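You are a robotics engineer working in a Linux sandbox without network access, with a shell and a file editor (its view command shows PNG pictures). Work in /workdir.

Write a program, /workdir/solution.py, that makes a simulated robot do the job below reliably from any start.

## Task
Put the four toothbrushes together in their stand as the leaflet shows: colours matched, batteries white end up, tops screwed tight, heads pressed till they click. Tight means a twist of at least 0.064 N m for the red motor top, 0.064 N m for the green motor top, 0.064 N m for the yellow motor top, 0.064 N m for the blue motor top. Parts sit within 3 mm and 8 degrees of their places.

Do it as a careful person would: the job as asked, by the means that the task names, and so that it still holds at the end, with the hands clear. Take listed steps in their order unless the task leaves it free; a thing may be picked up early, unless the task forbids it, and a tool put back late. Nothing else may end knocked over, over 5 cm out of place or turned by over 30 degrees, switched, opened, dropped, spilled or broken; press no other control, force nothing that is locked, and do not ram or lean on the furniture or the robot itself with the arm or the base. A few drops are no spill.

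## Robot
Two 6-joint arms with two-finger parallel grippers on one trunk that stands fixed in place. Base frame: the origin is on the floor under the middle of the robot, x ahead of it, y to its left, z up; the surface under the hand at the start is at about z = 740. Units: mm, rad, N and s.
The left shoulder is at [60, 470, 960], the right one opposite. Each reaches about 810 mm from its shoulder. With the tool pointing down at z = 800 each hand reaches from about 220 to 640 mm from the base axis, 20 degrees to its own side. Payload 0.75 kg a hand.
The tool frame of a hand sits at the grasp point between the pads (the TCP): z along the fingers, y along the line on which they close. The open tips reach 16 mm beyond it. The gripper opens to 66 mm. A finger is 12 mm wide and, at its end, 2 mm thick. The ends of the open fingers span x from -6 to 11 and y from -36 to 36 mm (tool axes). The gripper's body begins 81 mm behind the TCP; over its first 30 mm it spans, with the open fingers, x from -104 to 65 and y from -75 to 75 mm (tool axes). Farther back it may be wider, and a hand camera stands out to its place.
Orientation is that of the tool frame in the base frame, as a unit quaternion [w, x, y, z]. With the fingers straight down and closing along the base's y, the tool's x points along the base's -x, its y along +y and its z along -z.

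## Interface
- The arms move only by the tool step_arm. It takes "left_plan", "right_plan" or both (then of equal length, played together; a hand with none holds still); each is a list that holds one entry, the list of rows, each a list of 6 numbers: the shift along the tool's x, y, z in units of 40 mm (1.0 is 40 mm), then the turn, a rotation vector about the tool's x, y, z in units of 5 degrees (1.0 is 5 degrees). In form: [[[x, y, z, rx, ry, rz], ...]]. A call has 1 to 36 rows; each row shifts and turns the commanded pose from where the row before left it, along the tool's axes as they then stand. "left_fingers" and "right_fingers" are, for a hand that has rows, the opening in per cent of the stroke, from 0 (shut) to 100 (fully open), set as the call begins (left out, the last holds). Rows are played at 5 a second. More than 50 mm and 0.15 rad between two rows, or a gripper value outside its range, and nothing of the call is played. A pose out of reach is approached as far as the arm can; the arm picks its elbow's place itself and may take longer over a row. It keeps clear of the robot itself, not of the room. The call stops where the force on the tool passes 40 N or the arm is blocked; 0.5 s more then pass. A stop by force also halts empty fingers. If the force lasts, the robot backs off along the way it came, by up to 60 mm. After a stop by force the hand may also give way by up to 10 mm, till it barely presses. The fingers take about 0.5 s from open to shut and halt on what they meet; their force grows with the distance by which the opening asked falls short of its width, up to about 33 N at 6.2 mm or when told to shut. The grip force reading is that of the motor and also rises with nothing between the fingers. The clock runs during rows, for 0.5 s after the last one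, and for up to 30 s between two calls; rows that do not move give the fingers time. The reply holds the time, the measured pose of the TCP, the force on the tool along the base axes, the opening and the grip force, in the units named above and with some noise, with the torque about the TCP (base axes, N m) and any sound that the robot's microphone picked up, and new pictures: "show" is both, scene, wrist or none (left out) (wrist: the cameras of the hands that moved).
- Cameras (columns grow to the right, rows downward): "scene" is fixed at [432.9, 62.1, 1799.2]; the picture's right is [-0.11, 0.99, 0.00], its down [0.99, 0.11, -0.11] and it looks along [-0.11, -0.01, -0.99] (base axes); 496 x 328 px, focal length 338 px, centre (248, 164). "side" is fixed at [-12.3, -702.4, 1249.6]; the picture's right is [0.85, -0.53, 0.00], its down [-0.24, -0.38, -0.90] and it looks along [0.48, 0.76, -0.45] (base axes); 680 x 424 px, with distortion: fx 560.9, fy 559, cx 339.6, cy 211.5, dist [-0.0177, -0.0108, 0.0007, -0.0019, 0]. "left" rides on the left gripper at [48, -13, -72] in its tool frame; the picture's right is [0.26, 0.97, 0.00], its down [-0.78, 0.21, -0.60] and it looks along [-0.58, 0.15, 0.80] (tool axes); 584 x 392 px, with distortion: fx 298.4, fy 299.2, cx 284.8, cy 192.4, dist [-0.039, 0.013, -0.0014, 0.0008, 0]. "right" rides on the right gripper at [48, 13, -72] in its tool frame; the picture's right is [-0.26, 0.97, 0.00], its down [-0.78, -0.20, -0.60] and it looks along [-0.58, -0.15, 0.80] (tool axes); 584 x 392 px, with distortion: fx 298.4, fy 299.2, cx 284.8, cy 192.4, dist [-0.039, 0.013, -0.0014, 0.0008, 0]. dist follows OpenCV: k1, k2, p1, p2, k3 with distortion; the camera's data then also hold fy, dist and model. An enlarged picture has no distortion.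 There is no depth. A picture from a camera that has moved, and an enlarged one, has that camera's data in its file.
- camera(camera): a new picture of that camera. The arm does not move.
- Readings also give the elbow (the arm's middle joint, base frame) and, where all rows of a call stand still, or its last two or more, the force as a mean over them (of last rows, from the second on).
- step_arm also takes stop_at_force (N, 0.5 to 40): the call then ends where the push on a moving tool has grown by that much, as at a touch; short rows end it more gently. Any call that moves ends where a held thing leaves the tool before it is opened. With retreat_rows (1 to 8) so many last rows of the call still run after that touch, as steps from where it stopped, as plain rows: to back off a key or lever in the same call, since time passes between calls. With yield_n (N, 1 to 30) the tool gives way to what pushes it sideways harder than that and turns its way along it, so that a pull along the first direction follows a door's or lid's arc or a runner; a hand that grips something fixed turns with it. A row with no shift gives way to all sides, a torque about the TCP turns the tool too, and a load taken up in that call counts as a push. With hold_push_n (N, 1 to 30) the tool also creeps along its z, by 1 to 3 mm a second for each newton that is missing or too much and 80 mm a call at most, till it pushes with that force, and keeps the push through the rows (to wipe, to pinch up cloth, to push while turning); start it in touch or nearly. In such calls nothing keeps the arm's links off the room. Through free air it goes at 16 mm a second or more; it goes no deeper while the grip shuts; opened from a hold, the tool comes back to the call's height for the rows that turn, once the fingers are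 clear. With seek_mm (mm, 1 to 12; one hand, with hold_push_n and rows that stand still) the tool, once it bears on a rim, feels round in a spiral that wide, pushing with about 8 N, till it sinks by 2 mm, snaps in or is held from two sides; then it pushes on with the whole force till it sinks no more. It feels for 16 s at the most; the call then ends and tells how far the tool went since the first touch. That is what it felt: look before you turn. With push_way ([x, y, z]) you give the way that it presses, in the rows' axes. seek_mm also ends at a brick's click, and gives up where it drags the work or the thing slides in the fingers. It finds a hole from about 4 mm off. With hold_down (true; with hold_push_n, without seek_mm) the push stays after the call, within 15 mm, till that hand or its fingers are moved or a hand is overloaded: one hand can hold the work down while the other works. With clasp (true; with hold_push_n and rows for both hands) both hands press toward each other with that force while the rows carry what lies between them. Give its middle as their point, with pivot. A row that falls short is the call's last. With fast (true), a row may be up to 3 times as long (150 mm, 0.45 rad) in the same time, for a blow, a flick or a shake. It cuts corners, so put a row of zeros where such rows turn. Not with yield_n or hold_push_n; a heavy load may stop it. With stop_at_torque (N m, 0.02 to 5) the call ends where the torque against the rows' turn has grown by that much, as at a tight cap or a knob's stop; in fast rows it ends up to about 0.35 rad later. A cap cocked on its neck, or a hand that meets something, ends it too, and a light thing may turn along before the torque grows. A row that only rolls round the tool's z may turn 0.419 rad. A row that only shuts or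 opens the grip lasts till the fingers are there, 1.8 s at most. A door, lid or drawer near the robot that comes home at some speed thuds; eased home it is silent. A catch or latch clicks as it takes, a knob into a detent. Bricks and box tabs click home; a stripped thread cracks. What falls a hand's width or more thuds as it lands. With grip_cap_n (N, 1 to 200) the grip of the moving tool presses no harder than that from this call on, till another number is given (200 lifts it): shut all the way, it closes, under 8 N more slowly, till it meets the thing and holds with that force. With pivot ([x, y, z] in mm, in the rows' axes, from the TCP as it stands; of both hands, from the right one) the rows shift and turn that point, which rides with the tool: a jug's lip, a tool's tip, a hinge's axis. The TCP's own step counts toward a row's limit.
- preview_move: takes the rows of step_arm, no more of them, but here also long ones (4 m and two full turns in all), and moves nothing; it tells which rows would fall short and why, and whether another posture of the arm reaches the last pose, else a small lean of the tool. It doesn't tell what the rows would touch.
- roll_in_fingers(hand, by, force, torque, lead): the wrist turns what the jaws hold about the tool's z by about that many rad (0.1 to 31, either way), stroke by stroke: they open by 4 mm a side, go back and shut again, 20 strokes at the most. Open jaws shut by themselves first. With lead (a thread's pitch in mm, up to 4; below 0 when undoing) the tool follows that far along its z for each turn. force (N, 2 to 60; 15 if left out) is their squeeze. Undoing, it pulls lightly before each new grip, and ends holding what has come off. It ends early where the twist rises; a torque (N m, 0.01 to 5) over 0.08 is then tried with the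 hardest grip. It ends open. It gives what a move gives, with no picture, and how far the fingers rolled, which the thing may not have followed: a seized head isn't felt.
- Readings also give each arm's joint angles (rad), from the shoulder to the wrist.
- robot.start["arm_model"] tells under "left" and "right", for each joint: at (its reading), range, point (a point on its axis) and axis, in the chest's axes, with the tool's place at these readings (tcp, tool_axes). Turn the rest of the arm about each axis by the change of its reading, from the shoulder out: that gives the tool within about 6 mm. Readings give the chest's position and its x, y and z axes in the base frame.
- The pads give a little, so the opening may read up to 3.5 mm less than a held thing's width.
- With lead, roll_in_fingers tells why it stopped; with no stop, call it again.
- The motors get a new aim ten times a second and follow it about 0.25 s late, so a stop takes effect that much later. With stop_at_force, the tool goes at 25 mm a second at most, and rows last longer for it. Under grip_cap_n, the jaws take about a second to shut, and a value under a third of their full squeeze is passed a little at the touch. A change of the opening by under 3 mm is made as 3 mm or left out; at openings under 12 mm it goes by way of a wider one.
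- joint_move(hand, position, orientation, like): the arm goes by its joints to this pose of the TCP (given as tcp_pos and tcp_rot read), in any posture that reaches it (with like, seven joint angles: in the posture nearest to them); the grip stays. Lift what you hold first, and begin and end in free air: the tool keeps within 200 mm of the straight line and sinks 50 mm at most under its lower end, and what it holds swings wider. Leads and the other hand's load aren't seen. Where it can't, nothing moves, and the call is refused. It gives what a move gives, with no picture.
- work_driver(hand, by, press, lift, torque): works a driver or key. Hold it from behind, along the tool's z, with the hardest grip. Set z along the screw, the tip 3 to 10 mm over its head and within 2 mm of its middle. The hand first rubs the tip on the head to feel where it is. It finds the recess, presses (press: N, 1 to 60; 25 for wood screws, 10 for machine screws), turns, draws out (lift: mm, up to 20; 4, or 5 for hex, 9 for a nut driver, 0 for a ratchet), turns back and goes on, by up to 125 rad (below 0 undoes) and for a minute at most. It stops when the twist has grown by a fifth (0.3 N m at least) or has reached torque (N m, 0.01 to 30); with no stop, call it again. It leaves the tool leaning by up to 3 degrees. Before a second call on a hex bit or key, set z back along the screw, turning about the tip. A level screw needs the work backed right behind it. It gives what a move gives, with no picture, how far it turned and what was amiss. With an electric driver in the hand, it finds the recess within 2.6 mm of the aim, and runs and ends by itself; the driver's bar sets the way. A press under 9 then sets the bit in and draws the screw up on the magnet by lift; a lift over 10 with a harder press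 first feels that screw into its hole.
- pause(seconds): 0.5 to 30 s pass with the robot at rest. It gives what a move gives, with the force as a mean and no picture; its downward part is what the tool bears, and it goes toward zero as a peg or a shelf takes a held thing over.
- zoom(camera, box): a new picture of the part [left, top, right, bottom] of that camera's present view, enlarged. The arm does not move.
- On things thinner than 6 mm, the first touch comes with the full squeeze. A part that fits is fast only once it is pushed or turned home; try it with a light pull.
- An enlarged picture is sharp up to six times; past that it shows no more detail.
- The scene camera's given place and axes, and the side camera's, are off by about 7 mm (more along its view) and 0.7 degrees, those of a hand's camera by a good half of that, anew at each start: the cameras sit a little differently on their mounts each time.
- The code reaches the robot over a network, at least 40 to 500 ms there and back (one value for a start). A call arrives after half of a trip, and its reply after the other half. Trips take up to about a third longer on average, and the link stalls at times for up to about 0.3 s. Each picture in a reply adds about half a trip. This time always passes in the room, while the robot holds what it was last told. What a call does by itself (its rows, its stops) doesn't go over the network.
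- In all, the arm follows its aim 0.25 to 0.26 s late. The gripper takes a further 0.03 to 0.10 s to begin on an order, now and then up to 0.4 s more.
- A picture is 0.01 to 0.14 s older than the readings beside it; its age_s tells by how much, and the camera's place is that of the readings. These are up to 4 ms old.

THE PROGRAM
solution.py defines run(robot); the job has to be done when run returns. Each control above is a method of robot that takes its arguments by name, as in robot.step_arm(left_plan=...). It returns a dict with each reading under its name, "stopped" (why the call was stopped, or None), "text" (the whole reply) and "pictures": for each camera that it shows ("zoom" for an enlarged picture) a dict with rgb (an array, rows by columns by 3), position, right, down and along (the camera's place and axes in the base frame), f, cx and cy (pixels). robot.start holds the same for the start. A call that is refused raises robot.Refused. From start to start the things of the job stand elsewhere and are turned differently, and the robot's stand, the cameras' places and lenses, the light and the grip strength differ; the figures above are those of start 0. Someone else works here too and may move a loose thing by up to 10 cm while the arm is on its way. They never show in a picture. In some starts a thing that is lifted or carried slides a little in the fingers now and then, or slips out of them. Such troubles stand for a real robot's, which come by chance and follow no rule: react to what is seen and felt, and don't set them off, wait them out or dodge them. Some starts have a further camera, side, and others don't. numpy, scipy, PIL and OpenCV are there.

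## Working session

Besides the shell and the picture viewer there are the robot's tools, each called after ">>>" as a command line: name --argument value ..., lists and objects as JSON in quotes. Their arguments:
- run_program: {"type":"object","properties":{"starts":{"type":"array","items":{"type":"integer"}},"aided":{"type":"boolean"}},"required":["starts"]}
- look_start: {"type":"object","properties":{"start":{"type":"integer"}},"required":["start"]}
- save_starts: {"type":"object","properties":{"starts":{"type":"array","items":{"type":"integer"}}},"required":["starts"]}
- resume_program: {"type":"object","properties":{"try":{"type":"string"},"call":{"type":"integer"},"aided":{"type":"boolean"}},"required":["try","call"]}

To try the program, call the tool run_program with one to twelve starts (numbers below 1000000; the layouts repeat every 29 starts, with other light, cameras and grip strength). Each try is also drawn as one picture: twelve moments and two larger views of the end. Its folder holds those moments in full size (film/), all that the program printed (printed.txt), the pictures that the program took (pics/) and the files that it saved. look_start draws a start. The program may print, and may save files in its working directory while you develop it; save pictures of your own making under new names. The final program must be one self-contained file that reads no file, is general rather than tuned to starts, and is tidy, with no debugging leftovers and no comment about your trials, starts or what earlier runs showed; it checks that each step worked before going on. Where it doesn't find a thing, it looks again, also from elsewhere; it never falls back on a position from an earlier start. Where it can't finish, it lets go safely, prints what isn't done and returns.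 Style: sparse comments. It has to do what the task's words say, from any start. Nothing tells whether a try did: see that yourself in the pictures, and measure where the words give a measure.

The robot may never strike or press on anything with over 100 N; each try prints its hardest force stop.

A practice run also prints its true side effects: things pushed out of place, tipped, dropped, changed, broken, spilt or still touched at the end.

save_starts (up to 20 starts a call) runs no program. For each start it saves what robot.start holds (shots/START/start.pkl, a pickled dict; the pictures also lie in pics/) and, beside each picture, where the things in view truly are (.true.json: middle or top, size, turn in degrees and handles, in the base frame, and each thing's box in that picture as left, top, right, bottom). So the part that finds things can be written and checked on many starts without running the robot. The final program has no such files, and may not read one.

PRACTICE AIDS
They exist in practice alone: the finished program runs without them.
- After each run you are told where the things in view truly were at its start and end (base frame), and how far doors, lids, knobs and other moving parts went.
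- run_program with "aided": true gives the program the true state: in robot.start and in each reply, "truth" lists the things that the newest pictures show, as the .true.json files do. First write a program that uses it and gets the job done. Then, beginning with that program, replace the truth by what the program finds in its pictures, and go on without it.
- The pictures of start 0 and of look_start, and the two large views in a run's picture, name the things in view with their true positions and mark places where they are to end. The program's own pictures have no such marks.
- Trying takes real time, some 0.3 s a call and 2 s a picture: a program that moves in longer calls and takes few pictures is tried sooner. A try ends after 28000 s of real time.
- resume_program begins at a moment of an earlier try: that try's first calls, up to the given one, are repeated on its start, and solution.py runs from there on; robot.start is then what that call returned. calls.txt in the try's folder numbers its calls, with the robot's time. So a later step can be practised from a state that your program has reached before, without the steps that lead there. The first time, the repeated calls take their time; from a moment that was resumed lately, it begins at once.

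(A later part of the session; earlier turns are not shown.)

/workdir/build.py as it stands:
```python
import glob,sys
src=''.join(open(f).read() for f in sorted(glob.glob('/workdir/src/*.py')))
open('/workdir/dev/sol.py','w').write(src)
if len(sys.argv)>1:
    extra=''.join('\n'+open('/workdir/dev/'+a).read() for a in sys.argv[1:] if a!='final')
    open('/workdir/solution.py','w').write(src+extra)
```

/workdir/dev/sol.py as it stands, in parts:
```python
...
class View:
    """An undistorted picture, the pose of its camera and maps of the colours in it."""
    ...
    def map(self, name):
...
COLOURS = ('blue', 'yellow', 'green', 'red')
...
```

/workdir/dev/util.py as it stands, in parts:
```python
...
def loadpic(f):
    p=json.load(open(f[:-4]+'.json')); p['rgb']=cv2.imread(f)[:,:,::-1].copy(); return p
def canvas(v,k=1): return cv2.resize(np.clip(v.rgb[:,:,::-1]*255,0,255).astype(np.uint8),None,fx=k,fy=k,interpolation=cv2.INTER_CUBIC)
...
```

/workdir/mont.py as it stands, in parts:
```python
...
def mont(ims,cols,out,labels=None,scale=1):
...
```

```bash
cd /workdir && cat src/10_geometry.py src/20_vision.py
```

```text
"""Assemble four toothbrushes in their stand with two soft arms and their cameras.

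The stand serves as the calibration target for arms and cameras. Parts are found by colour and
measured by fitting their outlines. Lengths are in mm; poses are 4x4 matrices in the base frame.
"""
import cv2
import numpy as np
from scipy.spatial.transform import Rotation

cv2.setNumThreads(1)
EX, EY, UP = np.eye(3)
DEG = np.pi / 180


class Trouble(Exception):
    """A step did not work out."""


# ---------------------------------------------------------------- geometry

def rot_x(a):
    c, s = np.cos(a), np.sin(a)
    return np.array([[1, 0, 0], [0, c, -s], [0, s, c]])


def rot_y(a):
    c, s = np.cos(a), np.sin(a)
    return np.array([[c, 0, s], [0, 1, 0], [-s, 0, c]])


def rot_z(a):
    c, s = np.cos(a), np.sin(a)
    return np.array([[c, -s, 0], [s, c, 0], [0, 0, 1]])


def exp_rot(v):
    return cv2.Rodrigues(np.array(v, float))[0]


def log_rot(R):
    return Rotation.from_matrix(R).as_rotvec()


def norm(v):
    return np.linalg.norm(v, axis=-1)


def unit(v):
    v = np.asarray(v, float)
    return v / (norm(v)[..., None] + 1e-12)


def dot(a, b):
    return (a * b).sum(-1)


def pose(R=np.eye(3), p=(0, 0, 0)):
    T = np.eye(4)
    T[:3, :3], T[:3, 3] = R, p
    return T


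def inv(T):
    return pose(T[:3, :3].T, -T[:3, :3].T @ T[:3, 3])


def apply(T, X):
    return np.asarray(X) @ T[:3, :3].T + T[:3, 3]


def shifted(T, d):
    return pose(T[:3, :3], T[:3, 3] + d)


def twisted(T, d, about):
    """T shifted by d[:3] and turned by d[3:] about a point, in base axes."""
    R = exp_rot(d[3:])
    return pose(R @ T[:3, :3], about + d[:3] + R @ (T[:3, 3] - about))


def twist(A, B, about):
    """The motion about a point that takes A to B; the inverse of twisted."""
    return np.r_[apply(B @ inv(A), about) - about, log_rot(B[:3, :3] @ A[:3, :3].T)]


def turn_onto(a, b):
    """The smallest rotation that takes direction a to direction b."""
    axis = np.cross(a, b)
    if norm(axis) < 1e-9:
        axis = np.cross(a, [0.6, 0.64, 0.48])
    return exp_rot(unit(axis) * np.arccos(np.clip(a @ b, -1, 1)))


def angle(a, b):
    return np.arccos(np.clip(unit(a) @ unit(b), -1, 1))


def certainty(sigmas, axes=np.eye(3)):
    """Information matrix of a pose with these spreads (mm, degrees) along and about the axes."""
    B = np.kron(np.eye(2), axes)
    return B @ np.diag(np.multiply(sigmas, [1, 1, 1, DEG, DEG, DEG]) ** -2.0) @ B.T


def ramp(x, lo, hi):
    return np.clip((x - lo) / (hi - lo), 0, 1)


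# ---------------------------------------------------------------- pictures

# hue, half width of the hue band, least saturation
HUES = {'red': (2, 14, 0.53), 'green': (132, 28, 0.36), 'blue': (222, 17, 0.42),
        'yellow': (47, 10, 0.6), 'purple': (270, 26, 0.3), 'cyan': (196, 22, 0.2)}


class View:
    """An undistorted picture, the pose of its camera and maps of the colours in it."""

    def __init__(self, picture, gains):
        rgb = picture['rgb']
        self.f = picture['f']
        self.centre = np.array([picture['cx'], picture['cy']]) - 0.5
        self.size = np.array(rgb.shape[1::-1])
        if 'dist' in picture:
            ideal = np.array([[self.f, 0, self.centre[0]], [0, self.f, self.centre[1]], [0, 0, 1]])
            real = ideal.copy()
            real[1, 1] = picture['fy']
            grid = cv2.initUndistortRectifyMap(real, np.array(picture['dist'], float), None, ideal,
                                               rgb.shape[1::-1], cv2.CV_32FC1)
            rgb = cv2.remap(rgb, *grid, cv2.INTER_CUBIC, borderMode=cv2.BORDER_REPLICATE)
        self.rgb = cv2.GaussianBlur(rgb.astype(np.float32), (0, 0), 0.7) * np.float32(gains / 255)
        self.T = camera_pose(picture)
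        self.hidden = np.zeros(rgb.shape[:2], np.uint8)
        self.maps = {}

    @property
    def eye(self):
        return self.T[:3, 3]

    def map(self, name):
        if name not in self.maps:
            hue, sat, val = cv2.split(cv2.cvtColor(self.rgb, cv2.COLOR_RGB2HSV))
            if name in ('light', 'dark'):
                m = np.log(val + 0.05) * (1 if name == 'light' else -1)
            elif name == 'white':
                m = ramp(sat, 0.24, 0.14) * ramp(val, 0.18, 0.28)
            else:
                middle, width, least = HUES[name]
                off = np.abs((hue - middle + 180) % 360 - 180)
                m = (ramp(off, width + 2.5, width - 2.5) * ramp(sat, least - 0.07, least + 0.07)
                     * ramp(val, 0.11, 0.16))
            self.maps[name] = m.astype(np.float32)
        return self.maps[name]

    def depth(self, X):
        return (X - self.eye) @ self.T[:3, 2]

    def project(self, X):
        v = (X - self.eye) @ self.T[:3, :3]
        return np.clip(v[..., :2] / np.maximum(v[..., 2:], 1) * self.f + self.centre, -9999, 9999)

    def cast(self, uv, z):
        """The points at height z that these pixels show."""
        ray = np.insert((np.asarray(uv) - self.centre) / self.f, 2, 1, -1) @ self.T[:3, :3].T
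        return self.eye + ray * (z - self.eye[2]) / np.minimum(ray[..., 2:], -1e-3)

    def shows(self, uv, margin=3):
        x, y = np.moveaxis(np.clip(uv + 0.5, 0, self.size - 1).astype(int), -1, 0)
        return ((uv > margin) & (uv < self.size - 1 - margin)).all(-1) & (self.hidden[y, x] == 0)

    def at(self, image, uv):
        x, y = np.moveaxis(np.clip(uv + 0.5, 0, self.size - 1).astype(int), -1, 0)
        return image[y, x]

    def paint(self, mask, X, grow=0):
        """Fill the convex outline of the points X in a mask."""
        X = X[self.depth(X) > 4]
        if len(X) > 2:
            hull = cv2.convexHull(np.round(self.project(X) * 8).astype(np.int32))
            cv2.fillConvexPoly(mask, hull, 1, shift=3)
            if grow:
                cv2.polylines(mask, [hull], True, 1, int(2 * grow + 1), shift=3)


def camera_pose(picture):
    U, _, V = np.linalg.svd(np.array([picture['right'], picture['down'], picture['along']]).T)
    return pose(U @ V, picture['position'])


def sample(image, uv):
    return cv2.remap(image, uv.astype(np.float32), None, cv2.INTER_LINEAR,
                     borderMode=cv2.BORDER_REPLICATE)


class Edges:
    """Points on a model's edges: place, direction of the edge, the way out, the map inside."""

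    def __init__(self, pieces):
        pieces = [(X, t, out, np.full(len(X), name, 'U8')) for X, t, out, name in pieces]
        self.X, self.along, self.out, self.name = (
            np.concatenate([np.broadcast_to(p[k], p[0].shape) if k < 3 else p[k] for p in pieces])
            for k in range(4))

    def keep(self, chosen):
        self.X, self.along = self.X[chosen], self.along[chosen]
        self.out, self.name = self.out[chosen], self.name[chosen]
        return self

    def normals(self, eye):
        m = unit(np.cross(self.along, self.X - eye))
        return m * np.where(dot(m, self.out) < 0, -1, 1)[:, None]

    def search(self, view, reach, about):
        """Seek each edge within reach pixels. Gives the offsets of those that were found, their
        change with a twist of the model, and the number that should have been seen."""
        self.keep(view.shows(view.project(self.X), 4) & (view.depth(self.X) > 20))
        if not len(self.X):
            return np.zeros(0), np.zeros((0, 6)), 0
        uv, m = view.project(self.X), self.normals(view.eye)
        n = m @ view.T[:3, :2]
        scale = view.f / view.depth(self.X) / norm(n)
        n = unit(n)
        t = np.arange(-int(reach) - 3, int(reach) + 4.0)
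        lines = uv[:, None] + t[:, None] * n[:, None]
        F = np.zeros(lines.shape[:2], np.float32)
        for name in set(self.name):
            F[self.name == name] = sample(view.map(name), lines[self.name == name])
        step = (F[:, 2:-4] - F[:, 4:-2] + 0.6 * (F[:, 1:-5] - F[:, 5:-1])) / 1.6
        best = np.argmax(step * np.exp(-0.5 * (t[3:-3] / reach) ** 2), 1)
        offset = t[3:-3][best]
        for _ in range(2):
            across = offset[:, None] + np.arange(-2.5, 2.6, 0.5)
            C = sample(view.rgb, uv[:, None] + across[..., None] * n[:, None])
            inner, outer = C[:, :1], C[:, -1:]
            share = dot(C - outer, inner - outer) / (dot(inner - outer, inner - outer) + 1e-9)
            offset = offset + np.clip(np.clip(share, 0, 1).sum(1) / 2 - 2.75, -1, 1)
        found = (step.max(1) > 0.15) & view.shows(uv + offset[:, None] * n, 4)
        J = np.c_[m, np.cross(self.X - about, m)] * scale[:, None]
        return offset[found], J[found], len(uv)


def circle(centre, radius, axes=np.eye(3), count=24):
    a = (np.arange(count) + 0.5) * 2 * np.pi / count
    out = np.outer(np.cos(a), axes[:, 0]) + np.outer(np.sin(a), axes[:, 1])
    return centre + radius * out, np.cross(axes[:, 2], out), out


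def rectangle(T, x0, x1, y0, y1, z, spacing):
    sides = []
    corners = np.array([[x0, y0, z], [x1, y0, z], [x1, y1, z], [x0, y1, z]], float)
    for a, b in zip(corners, np.roll(corners, -1, 0)):
        t = np.linspace(0, 1, int(norm(b - a) / spacing) + 3)[1:-1, None]
        along = unit(b - a)
        sides.append((apply(T, a + t * (b - a)), T[:3, :3] @ along, T[:3, :3] @ np.cross(along, UP)))
    return sides


def robust(offset, spread):
    return (1 + (offset / spread) ** 2) ** -2.0
```

```bash
cd /workdir && cat src/30_parts.py src/35_stand.py
```

```text
# ---------------------------------------------------------------- parts

class Solid:
    """A body of revolution about z: rows of height, radius and the colour up to the next row."""

    def __init__(self, rows, T=np.eye(4), bore=None):
        self.s, self.r = np.array([row[:2] for row in rows], float).T
        self.colours = [row[2] for row in rows[:-1]]
        self.T, self.bore = T, bore

    def distance(self, T, X):
        """Roughly the signed distance from the surface, where T is the pose of the whole part."""
        L = apply(inv(T @ self.T), X)
        s, r = L[..., 2], np.hypot(L[..., 0], L[..., 1])
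        d = np.inf
        for s0, s1, r0, r1 in zip(self.s, self.s[1:], self.r, self.r[1:]):
            if s1 > s0:
                a, b = r - np.interp(s, (s0, s1), (r0, r1)), np.maximum(s0 - s, s - s1)
                d = np.minimum(d, np.hypot(np.maximum(a, 0), np.maximum(b, 0))
                               + np.minimum(np.maximum(a, b), 0))
        return d

    def slices(self, T):
        T = T @ self.T
        rims = [circle(apply(T, [0, 0, s]), r, T[:3, :3], 16)[0] for s, r in zip(self.s, self.r)]
        return [(np.vstack(rims[k:k + 2]), c) for k, c in enumerate(self.colours)]

    def outline(self, T, eye, colour, spacing):
        """The edges that are seen from the eye: outer outline, borders of colours, bore."""
        T = T @ self.T
        p, a = T[:3, 3], T[:3, 2]
        h = (eye - p) @ a
        e1 = unit(eye - p - h * a + 1e-6)
        e2, rho = np.cross(a, e1), (eye - p) @ e1
        axes = np.c_[e1, e2, a]
        names = [colour if c == 'own' else c for c in self.colours]
        normals = unit(np.c_[np.diff(self.s), -np.diff(self.r)])
        normals = np.vstack([[0, -1], normals, [0, 1]])
        names = [names[0]] + names + [names[-1]]
        outer, inner = [], []
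        for k, (s, r) in enumerate(zip(self.s, self.r)):
            X, along, out = circle(p + s * a, r, axes, int(2 * np.pi * r / spacing) + 6)
            (r0, s0), (r1, s1) = normals[k:k + 2]
            below = r0 * (rho * out @ e1 - r) + s0 * (h - s) > 0
            above = r1 * (rho * out @ e1 - r) + s1 * (h - s) > 0
            way = out * (r0 + r1) + a * (s0 + s1)
            for shown, name in ((below & ~above, names[k]), (above & ~below, names[k + 1])):
                outer.append((X[shown], along[shown], way[shown], name))
            for name, other, sign in ((names[k], names[k + 1], 1), (names[k + 1], names[k], -1)):
                if name in HUES and other == 'light':
                    front = dot(out, unit(eye - X)) > 0.15
                    inner.append((X[front], along[front], sign * a, name))
            if k + 1 < len(self.s) and r1 > 0.5:
                t = np.linspace(0, 1, int((self.s[k + 1] - s) / spacing) + 3)[1:-1, None]
                ss, rr = s + t * (self.s[k + 1] - s), r + t * (self.r[k + 1] - r)
                c = (r - s1 * (h - s) / r1) / rho
                for sign in (1, -1) if abs(c) < 1 else ():
                    out = c * e1 + sign * np.sqrt(1 - c * c) * e2
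                    outer.append((p + ss * a + rr * out, r1 * a - s1 * out, r1 * out + s1 * a,
                                  names[k + 1]))
        for s, r, sign in self.bore or ():
            if sign * (h - s) > 0.3 * rho:
                inner.append((*circle(p + s * a, r, axes, 16), 'dark'))
        return outer, inner


DISC = pose(rot_y(-np.pi / 2), (0, 0, 62.5))
SHAPES = {
    'handle': [Solid([(0, 13, 'own'), (69, 13, 'own'), (69, 10, 'own'), (80, 10)])],
    'battery': [Solid([(0, 7, 'own'), (41, 7, 'light'), (49, 7)])],
    'top': [Solid([(0, 13, 'own'), (2.5, 13, 'light'), (13, 13, 'own'), (35, 13, 'own'),
                   (55, 9, 'own'), (55, 2, ''), (80, 2)])],
    'ring': [Solid([(0, 8.5, 'own'), (8.5, 8.5)], bore=[(0, 2.5, -1), (8.5, 2.5, 1)])],
    'head': [Solid([(0, 6.3, 'light'), (14, 6.8, 'light'), (30, 5, 'light'), (44, 3.3, 'light'),
                    (57, 3.4)]),
             Solid([(-4, 6.5, 'light'), (3, 6.5, 'cyan'), (10, 6)], DISC)]}
LENGTH = {'handle': 80, 'battery': 50, 'top': 80, 'ring': 8.5, 'head': 69}


class Part:
    """A loose part. Its z runs from its foot upward as assembled; bristles point along -x."""

    def __init__(self, kind, colour, T):
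        self.kind, self.colour, self.T = kind, colour, T
        self.solids, self.length = SHAPES[kind], LENGTH[kind]

    def __str__(self):
        return self.kind if self.kind in ('battery', 'head') else f'{self.colour} {self.kind}'

    @property
    def axis(self):
        return self.T[:3, 2]

    @property
    def middle(self):
        return self.point(self.length / 2)

    def point(self, s):
        return self.T[:3, 3] + s * self.T[:3, 2]

    def distance(self, X):
        return np.min([solid.distance(self.T, X) for solid in self.solids], 0)

    def paint(self, view, mask, grow=0, only=None):
        for solid in self.solids:
            for X, colour in solid.slices(self.T):
                if only is None or colour in only:
                    view.paint(mask, X, grow)
        return mask

    def edges(self, view):
        spacing = max(1.2, 3 * view.depth(self.middle) / view.f)
        outlines = [s.outline(self.T, view.eye, self.colour, spacing) for s in self.solids]
        outer = [piece for o in outlines for piece in o[0]]
        edges = Edges(outer + [piece for o in outlines for piece in o[1]])
        beside = edges.X + 0.4 * edges.normals(view.eye)
        ray = unit(beside - view.eye)
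        run = np.linspace(-1, 1, 41) * np.abs(np.linspace(-1, 1, 41)) * self.length
        hit = self.distance(beside[:, None] + run[:, None] * ray[:, None]) < 0
        is_outer = np.arange(len(beside)) < sum(len(piece[0]) for piece in outer)
        covered = np.where(is_outer, hit.any(1), hit[:, run < -3].any(1))
        return edges.keep(~covered & (edges.name != ''))


def fit_part(part, views, prior, reaches=(4, 2.5, 1.5, 0.8, 0.5), others=()):
    """Move a part onto its outlines in the views; prior is the information about its present pose.
    Gives the share of its edges that were seen in their place."""
    start, masks = part.T, []
    for view in views:
        mask = np.zeros_like(view.hidden)
        for other in others:
            nearer = view.depth(other.middle) < view.depth(part.middle)
            if other is not part and (nearer or other.colour == part.colour):
                other.paint(view, mask, 2)
        masks.append(mask)
    share = 0
    for reach in reaches:
        about = part.middle
        H, g = prior.copy(), prior @ twist(part.T, start, about)
        agree = expected = 0
        for view, mask in zip(views, masks):
            if view.depth(about) < 25:
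                continue
            pixels = np.clip(reach * view.f / view.depth(about), 2, 40)
            edges = part.edges(view)
            edges.keep(view.at(mask, view.project(edges.X)) == 0)
            offset, J, count = edges.search(view, pixels, about)
            weight = robust(offset, pixels / 2) * 2
            Hv, gv = J.T @ (J * weight[:, None]), J.T @ (weight * offset)
            if len(views) > 1:
                slack = Hv[:, :3] @ np.linalg.inv(Hv[:3, :3] + np.eye(3) / 0.3 ** 2)
                Hv, gv = Hv - slack @ Hv[:3], gv - slack @ gv[:3]
            H, g = H + Hv, g + gv
            agree += (np.abs(offset) < max(1.2, 0.5 * view.f / view.depth(about))).sum()
            expected += count
        part.T = twisted(part.T, np.linalg.solve(H, g), about)
        share = agree / (expected + 6)
    return share


# ---------------------------------------------------------------- stand and mat

TABLE, MAT, DECK, FLOOR = 740.0, 750.0, 786.0, 756.0
PLACES = 62.0 * np.array([-1.5, -0.5, 0.5, 1.5])
COLOURS = ('blue', 'yellow', 'green', 'red')


class Stand:
    """The stand on its mat. Its x points from the labels to the holes."""

    def __init__(self, T):
        self.T, self.colours = T, list(COLOURS)

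    def hole(self, colour, z=DECK):
        return apply(self.T, [8, PLACES[self.colours.index(colour)], z])

    def ground(self, X):
        L = apply(inv(self.T), X)
        return np.where((np.abs(L[..., 0]) < 120) & (np.abs(L[..., 1]) < 325), MAT, TABLE)

    def patches(self):
        """Points in the stand's own axes by the colour that they have."""
        out = {c: np.array([[-26 + dx, y + dy, DECK] for dx in (-4, 4) for dy in (-14, 0, 14)])
               for c, y in zip(self.colours, PLACES)}
        out['white'] = np.array([[x, y, DECK] for x in (-26, 0, 32) for y in (-120, -62, 0, 62, 120)])
        return out

    def edges(self, view):
        pieces = [(*side, 'light') for side in rectangle(self.T, -40, 40, -125, 125, DECK, 4)]
        for colour, y in zip(self.colours, PLACES):
            label = rectangle(self.T, -34, -18, y - 20, y + 20, DECK + 0.5, 4)
            pieces += [(*side, colour) for side in label]
            pieces.append((*circle(self.hole(colour), 13.65), 'dark'))
        for X, along, out in rectangle(self.T, -119.8, 119.8, -324.6, 324.6, MAT, 10):
            if (view.eye - X[0]) @ out < -20:
                pieces.append((X, along, out, 'dark'))
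        return Edges(pieces)

    def grey(self, view):
        uv = view.project(apply(self.T, self.patches()['white']))
        return np.median(view.at(view.rgb, uv[view.shows(uv)]), 0)


def find_stand(view):
    """The stand as a fixed camera sees it, or None."""
    stand = Stand(np.eye(4))
    spots = np.mgrid[250:650:4, -300:300:4, 0:1].reshape(3, -1).T
    labels = np.max([view.map(c) for c in COLOURS], 0)
    spots = spots[view.at(view.map('white'), view.project(spots + DECK * UP)) > 0.5]
    best = 0
    for yaw in np.arange(-45, 46, 3) * DEG if len(spots) else ():
        score = 0
        for name, X in stand.patches().items():
            uv = view.project(spots[:, None] + X @ rot_z(yaw).T)
            score = score + view.at(view.map(name) if name == 'white' else labels, uv).sum(1)
        if score.max() > best:
            best, stand.T = score.max(), pose(rot_z(yaw), spots[score.argmax()])
    seen = [max(COLOURS, key=lambda c: view.at(view.map(c), view.project(apply(stand.T, X))).sum())
            for X in list(stand.patches().values())[:4]]
    if best < 30 or len(set(seen)) < 4:
        return None
    stand.colours = seen
    given = view.T
    if not locate(view, stand, certainty([10, 10, 10, 1, 1, 3]), 3):
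        return None
    seen_at = apply(given @ inv(view.T), apply(stand.T, [[0, -100, DECK], [0, 100, DECK]]))
    dx, dy, _ = seen_at[1] - seen_at[0]
    T = pose(rot_z(np.arctan2(-dx, dy)), seen_at.mean(0) * [1, 1, 0])
    view.T, stand.T = T @ inv(stand.T) @ view.T, T
    return stand


def aim_roughly(view, stand):
    """Turn the camera by up to some degrees, so that the stand's colours fall into place."""
    span = 0.19 * view.f
    shifts = np.mgrid[-span:span:57j, -span:span:57j].reshape(2, -1, 1).T[0][:, None]
    maps = {name: cv2.GaussianBlur(view.map(name), (0, 0), span / 28) for name in stand.patches()}
    given, best = view.T, (-1,)
    for roll in np.arange(-8, 9, 2) * DEG:
        view.T = given @ pose(rot_z(roll))
        score = sum(view.at(maps[name], view.project(apply(stand.T, X)) + shifts).sum(1)
                    for name, X in stand.patches().items())
        if score.max() > best[0]:
            best = (score.max(), view.T, shifts[score.argmax(), 0])
    view.T = best[1]
    X = apply(stand.T, np.vstack(list(stand.patches().values())))
    X = X[view.shows(view.project(X) + best[2])]
    if len(X) > 3:
        rays = unit(np.insert((view.project(X) + best[2] - view.centre) / view.f, 2, 1, -1))
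        view.T = pose(Rotation.align_vectors(unit(X - view.eye), rays)[0].as_matrix(), view.eye)


def locate(view, stand, prior, reach):
    """Move the camera so that stand and mat fit its picture, from reach pixels off at most. Gives
    what the edges alone tell of a further twist (information, gradient), or None."""
    start = view.T
    for pixels in np.geomspace(max(reach, 2), 1.5, 3 + int(np.log2(max(reach, 2)))):
        offset, J, count = stand.edges(view).search(view, max(pixels, 2), view.eye)
        pull, step = prior @ twist(view.T, start, view.eye), np.zeros(6)
        for _ in range(3):
            weight = robust(offset + J @ step, pixels / 2.5) * 2
            H, g = J.T @ (J * weight[:, None]), -J.T @ (weight * offset)
            step = np.linalg.solve(H + prior, g + pull)
        view.T = twisted(view.T, step, view.eye)
    if (np.abs(offset + J @ step) < 0.6).sum() < max(60, 0.45 * count):
        view.T = start
        return None
    return H, g - H @ step
```

```bash
cd /workdir && cat src/40_arm.py src/45_eyes.py
```

```text
# ---------------------------------------------------------------- arms

UPPER_ARM, FOREARM, HAND = np.array([59.55, 0, 300]), 300.0, 199.744
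TOOL = rot_y(np.pi / 2)
DOWN = rot_y(np.pi)
STROKE = 66.0
JOINTS = [0, 1, 3, 4, 5, 6]
# calibration: shift of the base, joint offsets, sag of the joints per N m, camera mount
SPREAD = np.r_[[12, 12, 6], np.array([2, 1, 1, 4, 2, 3]) * DEG,
               np.array([1e-3, 0.04, 0.08, 0.5, 0.5, 0.5]) * DEG, [4, 4, 6], [0.45 * DEG] * 3]
SLACK = certainty([0.3, 0.3, 0.3, 0.07, 0.07, 0.07])


class Link:
    """The robot and its latest readings."""

    def __init__(self, robot):
        self.robot, self.readings = robot, robot.start

    def call(self, control, **arguments):
        try:
            reply = getattr(self.robot, control)(**arguments)
        except self.robot.Refused as refusal:
            raise Trouble(f'{control} was refused: {refusal}') from None
        if 'left_tcp_pos' in reply:
            self.readings = reply
        return reply


class Arm:
    """An arm with its calibration. q are true joint angles, read and command those of the motors."""

    def __init__(self, link, side):
        self.link, self.side, self.sign = link, side, 1 if side == 'right' else -1
        start = link.readings
        model = start['arm_model'][side]
        self.shoulder = np.add(start['chest position'], model['point'][1]).round()
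        self.low, self.high = np.array(model['range'])[JOINTS].T
        self.mount = inv(self.read_pose()) @ camera_pose(start['pictures'][side])
        self.fix, self.spread = np.zeros(len(SPREAD)), np.diag(SPREAD ** 2)
        self.sightings = []
        self.opening = STROKE
        self.refresh()
        self.command = self.read

    def reading(self, name):
        return self.link.readings[f'{self.side}_{name}']

    def read_pose(self):
        return pose(Rotation.from_quat(np.roll(self.reading('tcp_rot'), -1)).as_matrix(),
                    self.reading('tcp_pos'))

    def chain(self, q):
        """The tool's pose, a point on each joint's axis, and the axes."""
        s = self.sign
        R1 = rot_z(s * q[0])
        elbow = self.shoulder + R1 @ rot_y(q[1]) @ UPPER_ARM
        R3 = R1 @ rot_y(q[1] + q[2] - np.pi / 2)
        wrist = elbow + FOREARM * R3[:, 0]
        R5 = R3 @ rot_x(s * q[3]) @ rot_y(q[4])
        T = pose(R5 @ rot_x(s * q[5]) @ TOOL, wrist + HAND * R5[:, 0])
        return (T, np.array([self.shoulder, self.shoulder, elbow, wrist, wrist, wrist]),
                np.array([s * UP, R1[:, 1], R1[:, 1], s * R3[:, 0], R5[:, 1], s * R5[:, 0]]))

    def jacobian(self, q, about):
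        _, points, axes = self.chain(q)
        return np.vstack([np.cross(axes, about - self.fix[:3] - points).T, axes.T])

    def weight(self, q):
        """Roughly the torque of gravity at each joint."""
        T, points, axes = self.chain(q)
        moment = np.zeros((6, 3))
        for mass, centre, joints in ((0.8, 0.3 * points[1] + 0.7 * points[2], 2),
                                     (0.8, points[2:4].mean(0), 3),
                                     (0.9, apply(T, [-8, 0, -105]), 6)):
            moment[:joints] += mass * (centre - points[:joints])
        return 0.00981 * (moment[:, 0] * axes[:, 1] - moment[:, 1] * axes[:, 0])

    def error(self, q):
        return self.fix[3:9] + self.fix[9:15] * self.weight(q)

    def tool(self, q):
        return shifted(self.chain(q)[0], self.fix[:3])

    @property
    def camera(self):
        """The camera's pose in the tool's axes."""
        return self.mount @ pose(exp_rot(self.fix[18:]), self.fix[15:18])

    def solve(self, T, margin=0.05):
        """The joint angles for a pose of the tool, with elbow up and wrist bent down, or None."""
        x, y, z = T[:3, 3] - self.fix[:3] - HAND * T[:3, 2] - self.shoulder
        a, r = norm(UPPER_ARM), np.hypot(x, y)
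        d = np.hypot(r, z)
        if not 120 < d < a + FOREARM - 1 - 100 * margin:
            return None
        lean = np.arctan2(r, z) - np.arccos((a * a + d * d - FOREARM ** 2) / (2 * a * d))
        heading, pitch = np.arctan2(y, x), np.arctan2(a * np.cos(lean) - z, r - a * np.sin(lean))
        M = (rot_z(heading) @ rot_y(pitch)).T @ T[:3, :3] @ TOOL.T
        q2, s = lean - np.arctan2(UPPER_ARM[0], UPPER_ARM[2]), self.sign
        q = np.array([s * heading, q2, pitch + np.pi / 2 - q2, s * np.arctan2(M[1, 0], -M[2, 0]),
                      np.arccos(np.clip(M[0, 0], -1, 1)), s * np.arctan2(M[0, 1], M[0, 2])])
        motors = q - self.fix[3:9]
        inside = (motors > self.low + margin).all() and (motors < self.high - margin).all()
        return q if inside and q[4] > 0.2 + 2 * margin else None

    def refresh(self):
        """Take in the readings; the tool's pose adds digits to the joint angles."""
        q, T = np.array(self.reading('joint angles'))[JOINTS], self.read_pose()
        model = self.chain(q)[0]
        scale = np.array([10] * 3 + [1600] * 3)
        J = self.jacobian(q, model[:3, 3] + self.fix[:3]) * scale[:, None]
        self.read = q + np.linalg.solve(J.T @ J + np.eye(6) * 1e7,
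                                        J.T @ (twist(model, T, model[:3, 3]) * scale))
        self.q = self.read + self.error(self.read)
        self.T = self.tool(self.q)

    def camera_at(self, read):
        """The camera's true pose at these motor angles and its change with the calibration."""
        q = read + self.error(read)
        T = self.tool(q) @ self.camera
        J = self.jacobian(q, T[:3, 3])
        return T, np.hstack([np.eye(6, 3), J, J * self.weight(read), np.kron(np.eye(2), T[:3, :3])])

    def learn(self, read, T, H, g):
        """Add a sighting of the stand and fit the calibration to all of them."""
        slack = H @ np.linalg.inv(H + SLACK)
        self.sightings.append((read, T, H - slack @ H, g - slack @ g))
        for _ in range(4 if len(self.sightings) < 10 else 1):
            A, b = np.diag(SPREAD ** -2.0), -self.fix / SPREAD ** 2
            for read, T, H, g in self.sightings:
                model, J = self.camera_at(read)
                off = twist(T, model, T[:3, 3])
                trust = 1 if len(self.sightings) < 10 else 1 / (1 + off @ H @ off / 60)
                A, b = A + trust * J.T @ H @ J, b + trust * J.T @ (g - H @ off)
            self.spread = np.linalg.inv(A)
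            self.fix = self.fix + self.spread @ b
        self.refresh()

    def play_band(self, q):
        """How far friction leaves the motors from their command when they turn up, and down."""
        load = self.weight(q)[1]
        return (np.array([-2, -1.3 * load, -5.5, -2, 0.5, -3]) * 1e-3,
                np.array([2, 3.9 * load, 2.5, 2, 4, 3]) * 1e-3)

    def follow(self, path, opening=None, rest=0, touch=False, **options):
        """Go through true joint angles, one to a row, with commands that take up the friction."""
        at, lag, last = self.read, self.read - self.command, np.zeros(6)
        commands = [self.command]
        for q in path:
            want = q - self.error(q)
            moves = np.abs(want - at) > 8e-4
            if not touch or len(commands) == 1:
                rising, falling = self.play_band(q)
                lag = np.where(moves, np.where(want > at, rising, falling), lag)
            last = np.where(moves, np.sign(want - at), last)
            at = np.where(moves, want, at)
            commands.append(at - lag)
        reply = self.play(commands + commands[-1:] * rest, opening, **options)
        if not touch and not reply['stopped']:
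            rising, falling = self.play_band(self.q)
            now = np.clip(self.read - self.command, rising, falling)
            self.command = self.read - np.where(last == 0, now, lag)
        return reply

    def play(self, commands, opening=None, show=None, **options):
        """Send a chain of motor commands, of which the first is the present one."""
        rows, A = [], self.chain(commands[0])[0]
        for a, b in zip(commands, commands[1:]):
            D = inv(A) @ self.chain(b)[0]
            count = int(max(norm(D[:3, 3]) / 44, norm(log_rot(D[:3, :3])) / 0.135)) + 1
            for k in range(1, count + 1):
                B = self.chain(a + (b - a) * k / count)[0]
                D, A = inv(A) @ B, B
                rows.append(np.r_[D[:3, 3] / 40, log_rot(D[:3, :3]) / (5 * DEG)].tolist())
        if opening is not None:
            self.opening = float(np.clip(opening, 0, STROKE))
            options[f'{self.side}_fingers'] = 100 * self.opening / STROKE
        rows = rows or [[0.0] * 6]
        while rows:
            batch, rows = rows[:36], rows[36:]
            if show and not rows:
                options['show'] = show
            reply = self.link.call('step_arm', **{f'{self.side}_plan': [batch]}, **options)
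            if reply['stopped']:
                break
        self.refresh()
        gave_way = reply['stopped'] or 'hold_push_n' in options or 'yield_n' in options
        self.command = self.read if gave_way else commands[-1]
        return reply

    def straight(self, T, step=20, start=None):
        """Joint angles along the straight way to a pose, or None."""
        A = self.T if start is None else start
        d = twist(A, T, A[:3, 3])
        count = int(max(norm(d[:3]) / step, norm(d[3:]) / 0.1)) + 1
        path = [self.solve(twisted(A, d * k / count, A[:3, 3]), 0) for k in range(count + 1)]
        if any(q is None for q in path) or np.abs(np.diff(path, axis=0)).max() > 0.6:
            return None
        return path[1:]

    def swing(self, q, start=None):
        """Joint angles along an even turn of all joints, easing out at the end."""
        q0 = self.q if start is None else start
        poses = [self.chain(q0 + (q - q0) * t)[0] for t in np.linspace(0, 1, 7)]
        steps = np.array([twist(a, b, a[:3, 3]) for a, b in zip(poses, poses[1:])])
        count = int(6 * max(norm(steps[:, :3]).max() / 40, norm(steps[:, 3:]).max() / 0.13)) + 1
        return [q0 + (q - q0) * t for t in np.r_[1:count, count - 0.3, count] / count]

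    def line(self, T, step=20, **options):
        path = self.straight(T, step)
        if path is None:
            raise Trouble('the straight way is out of reach')
        return self.follow(path, **options)

    def settle(self, T, point=(0, 0, 0), across=0.5, along=1.5, way=UP, tries=6):
        """Correct until a point that rides with the tool lies where the pose T has it."""
        for attempt in range(tries + 1):
            at = apply(self.T, point)
            off = twist(self.T, T, at)
            ahead = off[:3] @ way
            miss = norm(off[:3] - ahead * way)
            if (miss < across and abs(ahead) < along and norm(off[3:]) < DEG) or attempt == tries:
                return miss
            W = certainty([across / 2, across / 2, along / 2, 0.4, 0.4, 0.6], turn_onto(UP, way))
            J = self.jacobian(self.q, at)
            effort = np.array([1 / 4, 1 / 2, 1 / 4, 1 / 4, 1 / 4, 1 / 8]) * 1e3
            step = np.linalg.solve(J.T @ W @ J + np.diag(effort ** 2) / 4, J.T @ W @ off)
            self.follow([self.q + step], rest=1)


# ---------------------------------------------------------------- the hand's shape and looking

def finger_corners(opening, side):
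    rows = [(16.5, 6.2, 2.2), (-36, 28, 24.5), (-62, 28, 24.5)]
    return np.array([[1 + x, side * (opening / 2 + y), z]
                     for z, half, thick in rows for x in (-half, half) for y in (-0.3, thick)])


class Eyes:
    """Takes pictures and finds out from where they were taken."""

    def __init__(self, link):
        self.link, self.stand = link, None
        self.gains = {name: np.ones(3) for name in link.readings['pictures']}
        self.fixed = {}

    def balance(self, name, view):
        grey = self.stand.grey(view)
        if np.all(self.gains[name] == 1):
            self.gains[name] = grey.mean() / grey
            view.rgb *= self.gains[name].astype(np.float32)
            view.maps = {}

    def hand_view(self, arm, picture, parts=()):
        """A hand camera's picture at its true pose; the stand in it improves the calibration."""
        view = View(picture, self.gains[arm.side])
        view.T = arm.camera
        for side in (-1, 1):
            view.paint(view.hidden, finger_corners(arm.reading('gripper_width'), side))
        grow = np.ones((int(view.f / (60 if len(arm.sightings) > 5 else 10)) | 1,) * 2, np.uint8)
        dark = cv2.dilate((view.rgb.max(2) < 0.2).astype(np.uint8), np.ones((5, 5), np.uint8))
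        view.hidden = cv2.dilate(view.hidden, grow) & dark | cv2.erode(view.hidden, grow)
        view.T, J = arm.camera_at(arm.read)
        doubt = J @ arm.spread @ J.T + np.linalg.inv(SLACK)
        blur = np.sqrt(np.trace(doubt[3:, 3:]))
        fingers = view.hidden.copy()
        for part in parts:
            part.paint(view, view.hidden, 2)
        if blur > 0.6 * DEG:
            aim_roughly(view, self.stand)
            doubt = np.linalg.inv(certainty([15, 15, 15, 4, 4, 4]))
        found = locate(view, self.stand, np.linalg.inv(doubt * 4), view.f * min(0.033, 8 * blur))
        if found:
            self.balance(arm.side, view)
            arm.learn(arm.read, view.T, *found)
        else:
            view.T = arm.camera_at(arm.read)[0]
        view.hidden, view.located = fingers, bool(found)
        return view

    def window(self, view, X, least=6):
        """The box in a view that shows the points X, enlarged six times at the most."""
        uv = view.project(X)
        half = view.size / 2 * np.clip((np.ptp(uv, axis=0) / view.size).max(), 1 / least, 1)
        middle = np.clip((uv.min(0) + uv.max(0)) / 2, half, view.size - half)
        return [int(round(x)) for x in np.r_[middle - half, middle + half]]

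    def enlarge(self, name, view, X):
        return self.link.call('zoom', camera=name, box=self.window(view, X))['pictures']['zoom']
```

```bash
cd /workdir && cat dev/log.py dev/exp.py dev/e1.py dev/util.py tab.py mont.py
```

```text
import pickle as _pk, os as _os, time as _time, sys as _sys
_sys.path.insert(0,'/workdir/dev')
np.set_printoptions(precision=2,suppress=True,linewidth=200)
START=int(_os.getcwd().split('start')[-1].split('_')[0])
_logf=open('log.pkl','wb'); _txt=open('log.txt','w'); NCALL=[0]; _t0=_time.time()
def rec(kind,**d): _pk.dump(dict(kind=kind,n=NCALL[0],**d),_logf); _logf.flush()
def say(*a): print(f'[{NCALL[0]}]',*[round(float(x),2) if isinstance(x,(float,np.floating)) else x for x in a],file=_txt,flush=True)
_call=Link.call
def _logged(self,control,**kw):
    r=_call(self,control,**kw); NCALL[0]+=1
    d={k:v for k,v in r.items() if k!='pictures'}
    files=sorted(_os.listdir('pics'))[-1] if r['pictures'] else None
    for p in r['pictures'].values(): p['file']='pics/'+files[:-4]+'.png' if files.endswith('png') else None
    rec('call',name=control,kw=kw,r=d,file=files,wall=_time.time()-_t0)
    extra=[x for x in r['text'].split('\n') if not x.startswith(('left_','right_','time_s','chest','left joints','right joints','pictures'))]
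    if control not in('zoom','camera') and (extra or r['stopped']): say('   >',control,extra,r['stopped'])
    return r
Link.call=_logged
_hv=Eyes.hand_view
def _hand_view(self,arm,picture,*a,**k):
    pred=arm.camera_at(arm.read)[0]; v=_hv(self,arm,picture,*a,**k); v.file=picture.get('file')
    rec('view',file=v.file,side=arm.side,T=v.T,pred=pred,located=v.located,gains=self.gains[arm.side],tool=arm.T,read=arm.read,width=arm.reading('gripper_width'),camera=arm.camera,stand=self.stand.T,fix=arm.fix)
    return v
Eyes.hand_view=_hand_view
PARK=np.array([0.0,-0.8,2.0,0,1.5,0.0])
def look_pose(arm,target,dist,R,down=-0.25):
    C=arm.camera; ray=R@C[:3,:3]@unit([0,down,1]); return pose(R,target-ray*dist-R@C[:3,3])
def setup(robot):
    link=Link(robot); arms={s:Arm(link,s) for s in('left','right')}; eyes=Eyes(link)
    for a in arms.values(): a.follow(a.swing(PARK))
    v=View(link.call('camera',camera='scene')['pictures']['scene'],np.ones(3))
    z=View(eyes.enlarge('scene',v,np.array([[x,y,760] for x in(300,560) for y in(-220,320)])),np.ones(3))
    eyes.stand=st=find_stand(z); say('stand',st.T[:3,3],log_rot(st.T[:3,:3])/DEG,st.colours)
    return link,arms,eyes,st
def calibrate(a,eyes,st):
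    s=a.sign
    for y,dist,tilt,head,roll in [(0,330,10,0,0),(60,260,0,0,-50),(60,260,0,0,60),(30,260,35,-50,0),(30,260,35,70,30),(-30,280,50,30,0),(30,220,25,0,-80),(-40,240,15,40,70)]:
        R=rot_z(s*head*DEG)@rot_y(-tilt*DEG)@rot_z(s*(roll-head)*DEG)@DOWN
        q=a.solve(look_pose(a,apply(st.T,[0,-s*y,DECK]),dist,R))
        if q is None: say('unreachable',y,dist,tilt,head,roll); continue
        r=a.follow(a.swing(q),rest=2,show='wrist'); pred=a.camera_at(a.read)[0]
        v=eyes.hand_view(a,r['pictures'][a.side]); d=twist(pred,v.T,v.eye); say(a.side,v.located,'innov',d[:3],d[3:]/DEG,'z',a.T[2,3])
    say('fix',a.fix[:3],a.fix[3:15]/DEG,a.fix[15:18],a.fix[18:]/DEG)
def run(robot):
    link,arms,eyes,st=setup(robot); rng=np.random.default_rng(START)
    for a in arms.values():
        calibrate(a,eyes,st)
        for k in range(5):
            c=st.colours[rng.integers(2)+(2 if a.side=='left' else 0)]
            R=rot_z(rng.uniform(-1,1))@DOWN if k<3 else rot_z(a.sign*rng.uniform(0,.6))@rot_y(-65*DEG)@DOWN
            T=pose(R,st.hole(c,rng.uniform(880,900))); q=a.solve(shifted(T,45*UP))
            if q is None: say('unreach'); continue
            a.follow(a.swing(q)); d=twist(a.T,shifted(T,45*UP),a.T[:3,3]); say('swing',d[:3],d[3:]/DEG)
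            a.line(T,12,rest=1); o=[]
            for i in range(7):
                o.append(twist(a.T,T,a.T[:3,3])[:3].round(1).tolist()); n=NCALL[0]; a.settle(T,across=.3,tries=1)
                if n==NCALL[0]: break
            say(' settle',o)
            r=a.follow([],show='wrist'); pred=a.camera_at(a.read)[0]
            v=eyes.hand_view(a,r['pictures'][a.side]); d=twist(pred,v.T,a.T[:3,3]); say(' ',v.located,'innov',d[:3],d[3:]/DEG)
            T2=shifted(a.T,-20*UP); a.line(T2,7,rest=1); say('  down20',twist(a.T,T2,a.T[:3,3])[:3])
            T2=shifted(a.T,12*UP); a.line(T2,7,rest=1); say('  up12',twist(a.T,T2,a.T[:3,3])[:3])
            a.line(shifted(a.T,60*UP))
        a.follow(a.swing(PARK))
import sys,json,glob,pickle,os; sys.path.insert(0,'/workdir'); sys.path.insert(0,'/workdir/dev')
from sol import *
import sol
from mont import mont
np.set_printoptions(precision=2,suppress=True,linewidth=170)
def loadpic(f):
    p=json.load(open(f[:-4]+'.json')); p['rgb']=cv2.imread(f)[:,:,::-1].copy(); return p
def canvas(v,k=1): return cv2.resize(np.clip(v.rgb[:,:,::-1]*255,0,255).astype(np.uint8),None,fx=k,fy=k,interpolation=cv2.INTER_CUBIC)
def dots(im,v,X,col=(255,0,255),k=1):
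    for u in v.project(X[v.depth(X)>5]): cv2.circle(im,tuple(np.round(((u+.5)*k-.5)*8).astype(int)),5,col,-1,cv2.LINE_AA,3)
    return im
def load(run):
    out=[]
    with open(run+'/log.pkl','rb') as f:
        while True:
            try: out.append(pickle.load(f))
            except (EOFError,pickle.UnpicklingError): return out
import json,glob,pickle,sys
ab={'brush handle':'H','motor top':'T','name ring':'R','battery':'B','brush head':'D'}
for s in range(int(sys.argv[1]),int(sys.argv[2])):
    th={}
    for f in glob.glob(f'shots/{s}/pics/*.true.json'):
        for t in json.load(open(f))['things']:
            th[(t['name'],tuple(t.get('centre',t.get('top',[0]))))]=t
    o=[]
    for k in sorted(th,key=lambda k:k[0].split(' ',1)[::-1]):
        t=th[k]; c,n=t['name'].split(' ',1)
        if n=='brush head' and any(x.startswith('D') for x in o): continue
        o.append(f"{ab.get(n,n)}{c[0] if c not in('purple','white') else ''}({int(k[1][0])},{int(k[1][1])},{int(k[1][2])-740}"+(f" t{t['tilt']} y{int(t['yaw'])}" if t['tilt'] else '')+')')
    print(s,' '.join(o))
import sys,cv2,numpy as np
def mont(ims,cols,out,labels=None,scale=1):
    ims=[cv2.imread(i) if isinstance(i,str) else i for i in ims]
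    if scale!=1: ims=[cv2.resize(i,None,fx=scale,fy=scale,interpolation=cv2.INTER_AREA if scale<1 else cv2.INTER_CUBIC) for i in ims]
    h=max(i.shape[0] for i in ims);w=max(i.shape[1] for i in ims)
    rows=(len(ims)+cols-1)//cols
    M=np.zeros((rows*h,cols*w,3),np.uint8)
    for k,i in enumerate(ims):
        y,x=k//cols*h,k%cols*w
        M[y:y+i.shape[0],x:x+i.shape[1]]=i
        if labels: cv2.putText(M,str(labels[k]),(x+3,y+14),0,0.5,(0,255,255),1)
    cv2.imwrite(out,M)
if __name__=='__main__':
    import os; os.path.exists('tmp/m.png') and os.remove('tmp/m.png')
    cols=int(sys.argv[1]);sc=float(sys.argv[2]);fs=sys.argv[3:]
    mont(fs,cols,'tmp/m.png',[f.split('/')[-1][:-4] for f in fs],sc)
```

View /workdir/start0/pics/000_side.png

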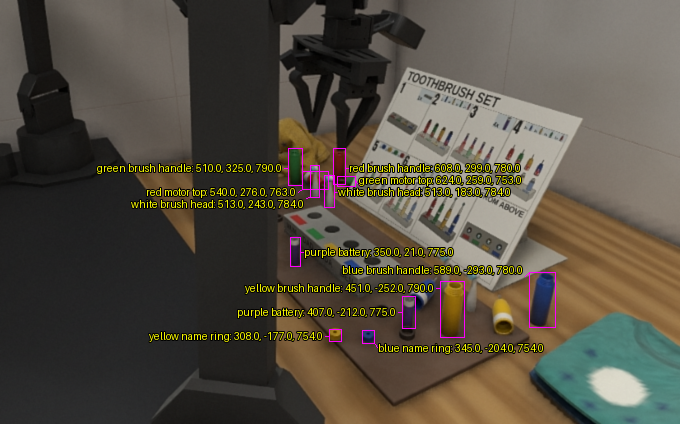

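```bash
cd /workdir && python3 build.py && cat > tmp/t1.py <<'E'
import sys; sys.path.insert(0,'/workdir/dev')
from util import *
ims=[]
for f in ['runs/004_start0/pics/007_zoom.png','runs/006_start58/pics/010_zoom.png']+[glob.glob(f'shots/{s}/pics/*scene.png')[0] for s in (1,2,3,17)]:
    v=View(loadpic(f),np.ones(3))
    im=canvas(v)
    m=np.dstack([np.max([v.map(c) for c in COLOURS],0),v.map('white'),v.map('white')*0])
    ims+= [im,(m*255).astype(np.uint8)]
mont(ims,4,'tmp/m.png',None,0.8)
E
python3 tmp/t1.py
```

```text
(no output)
```

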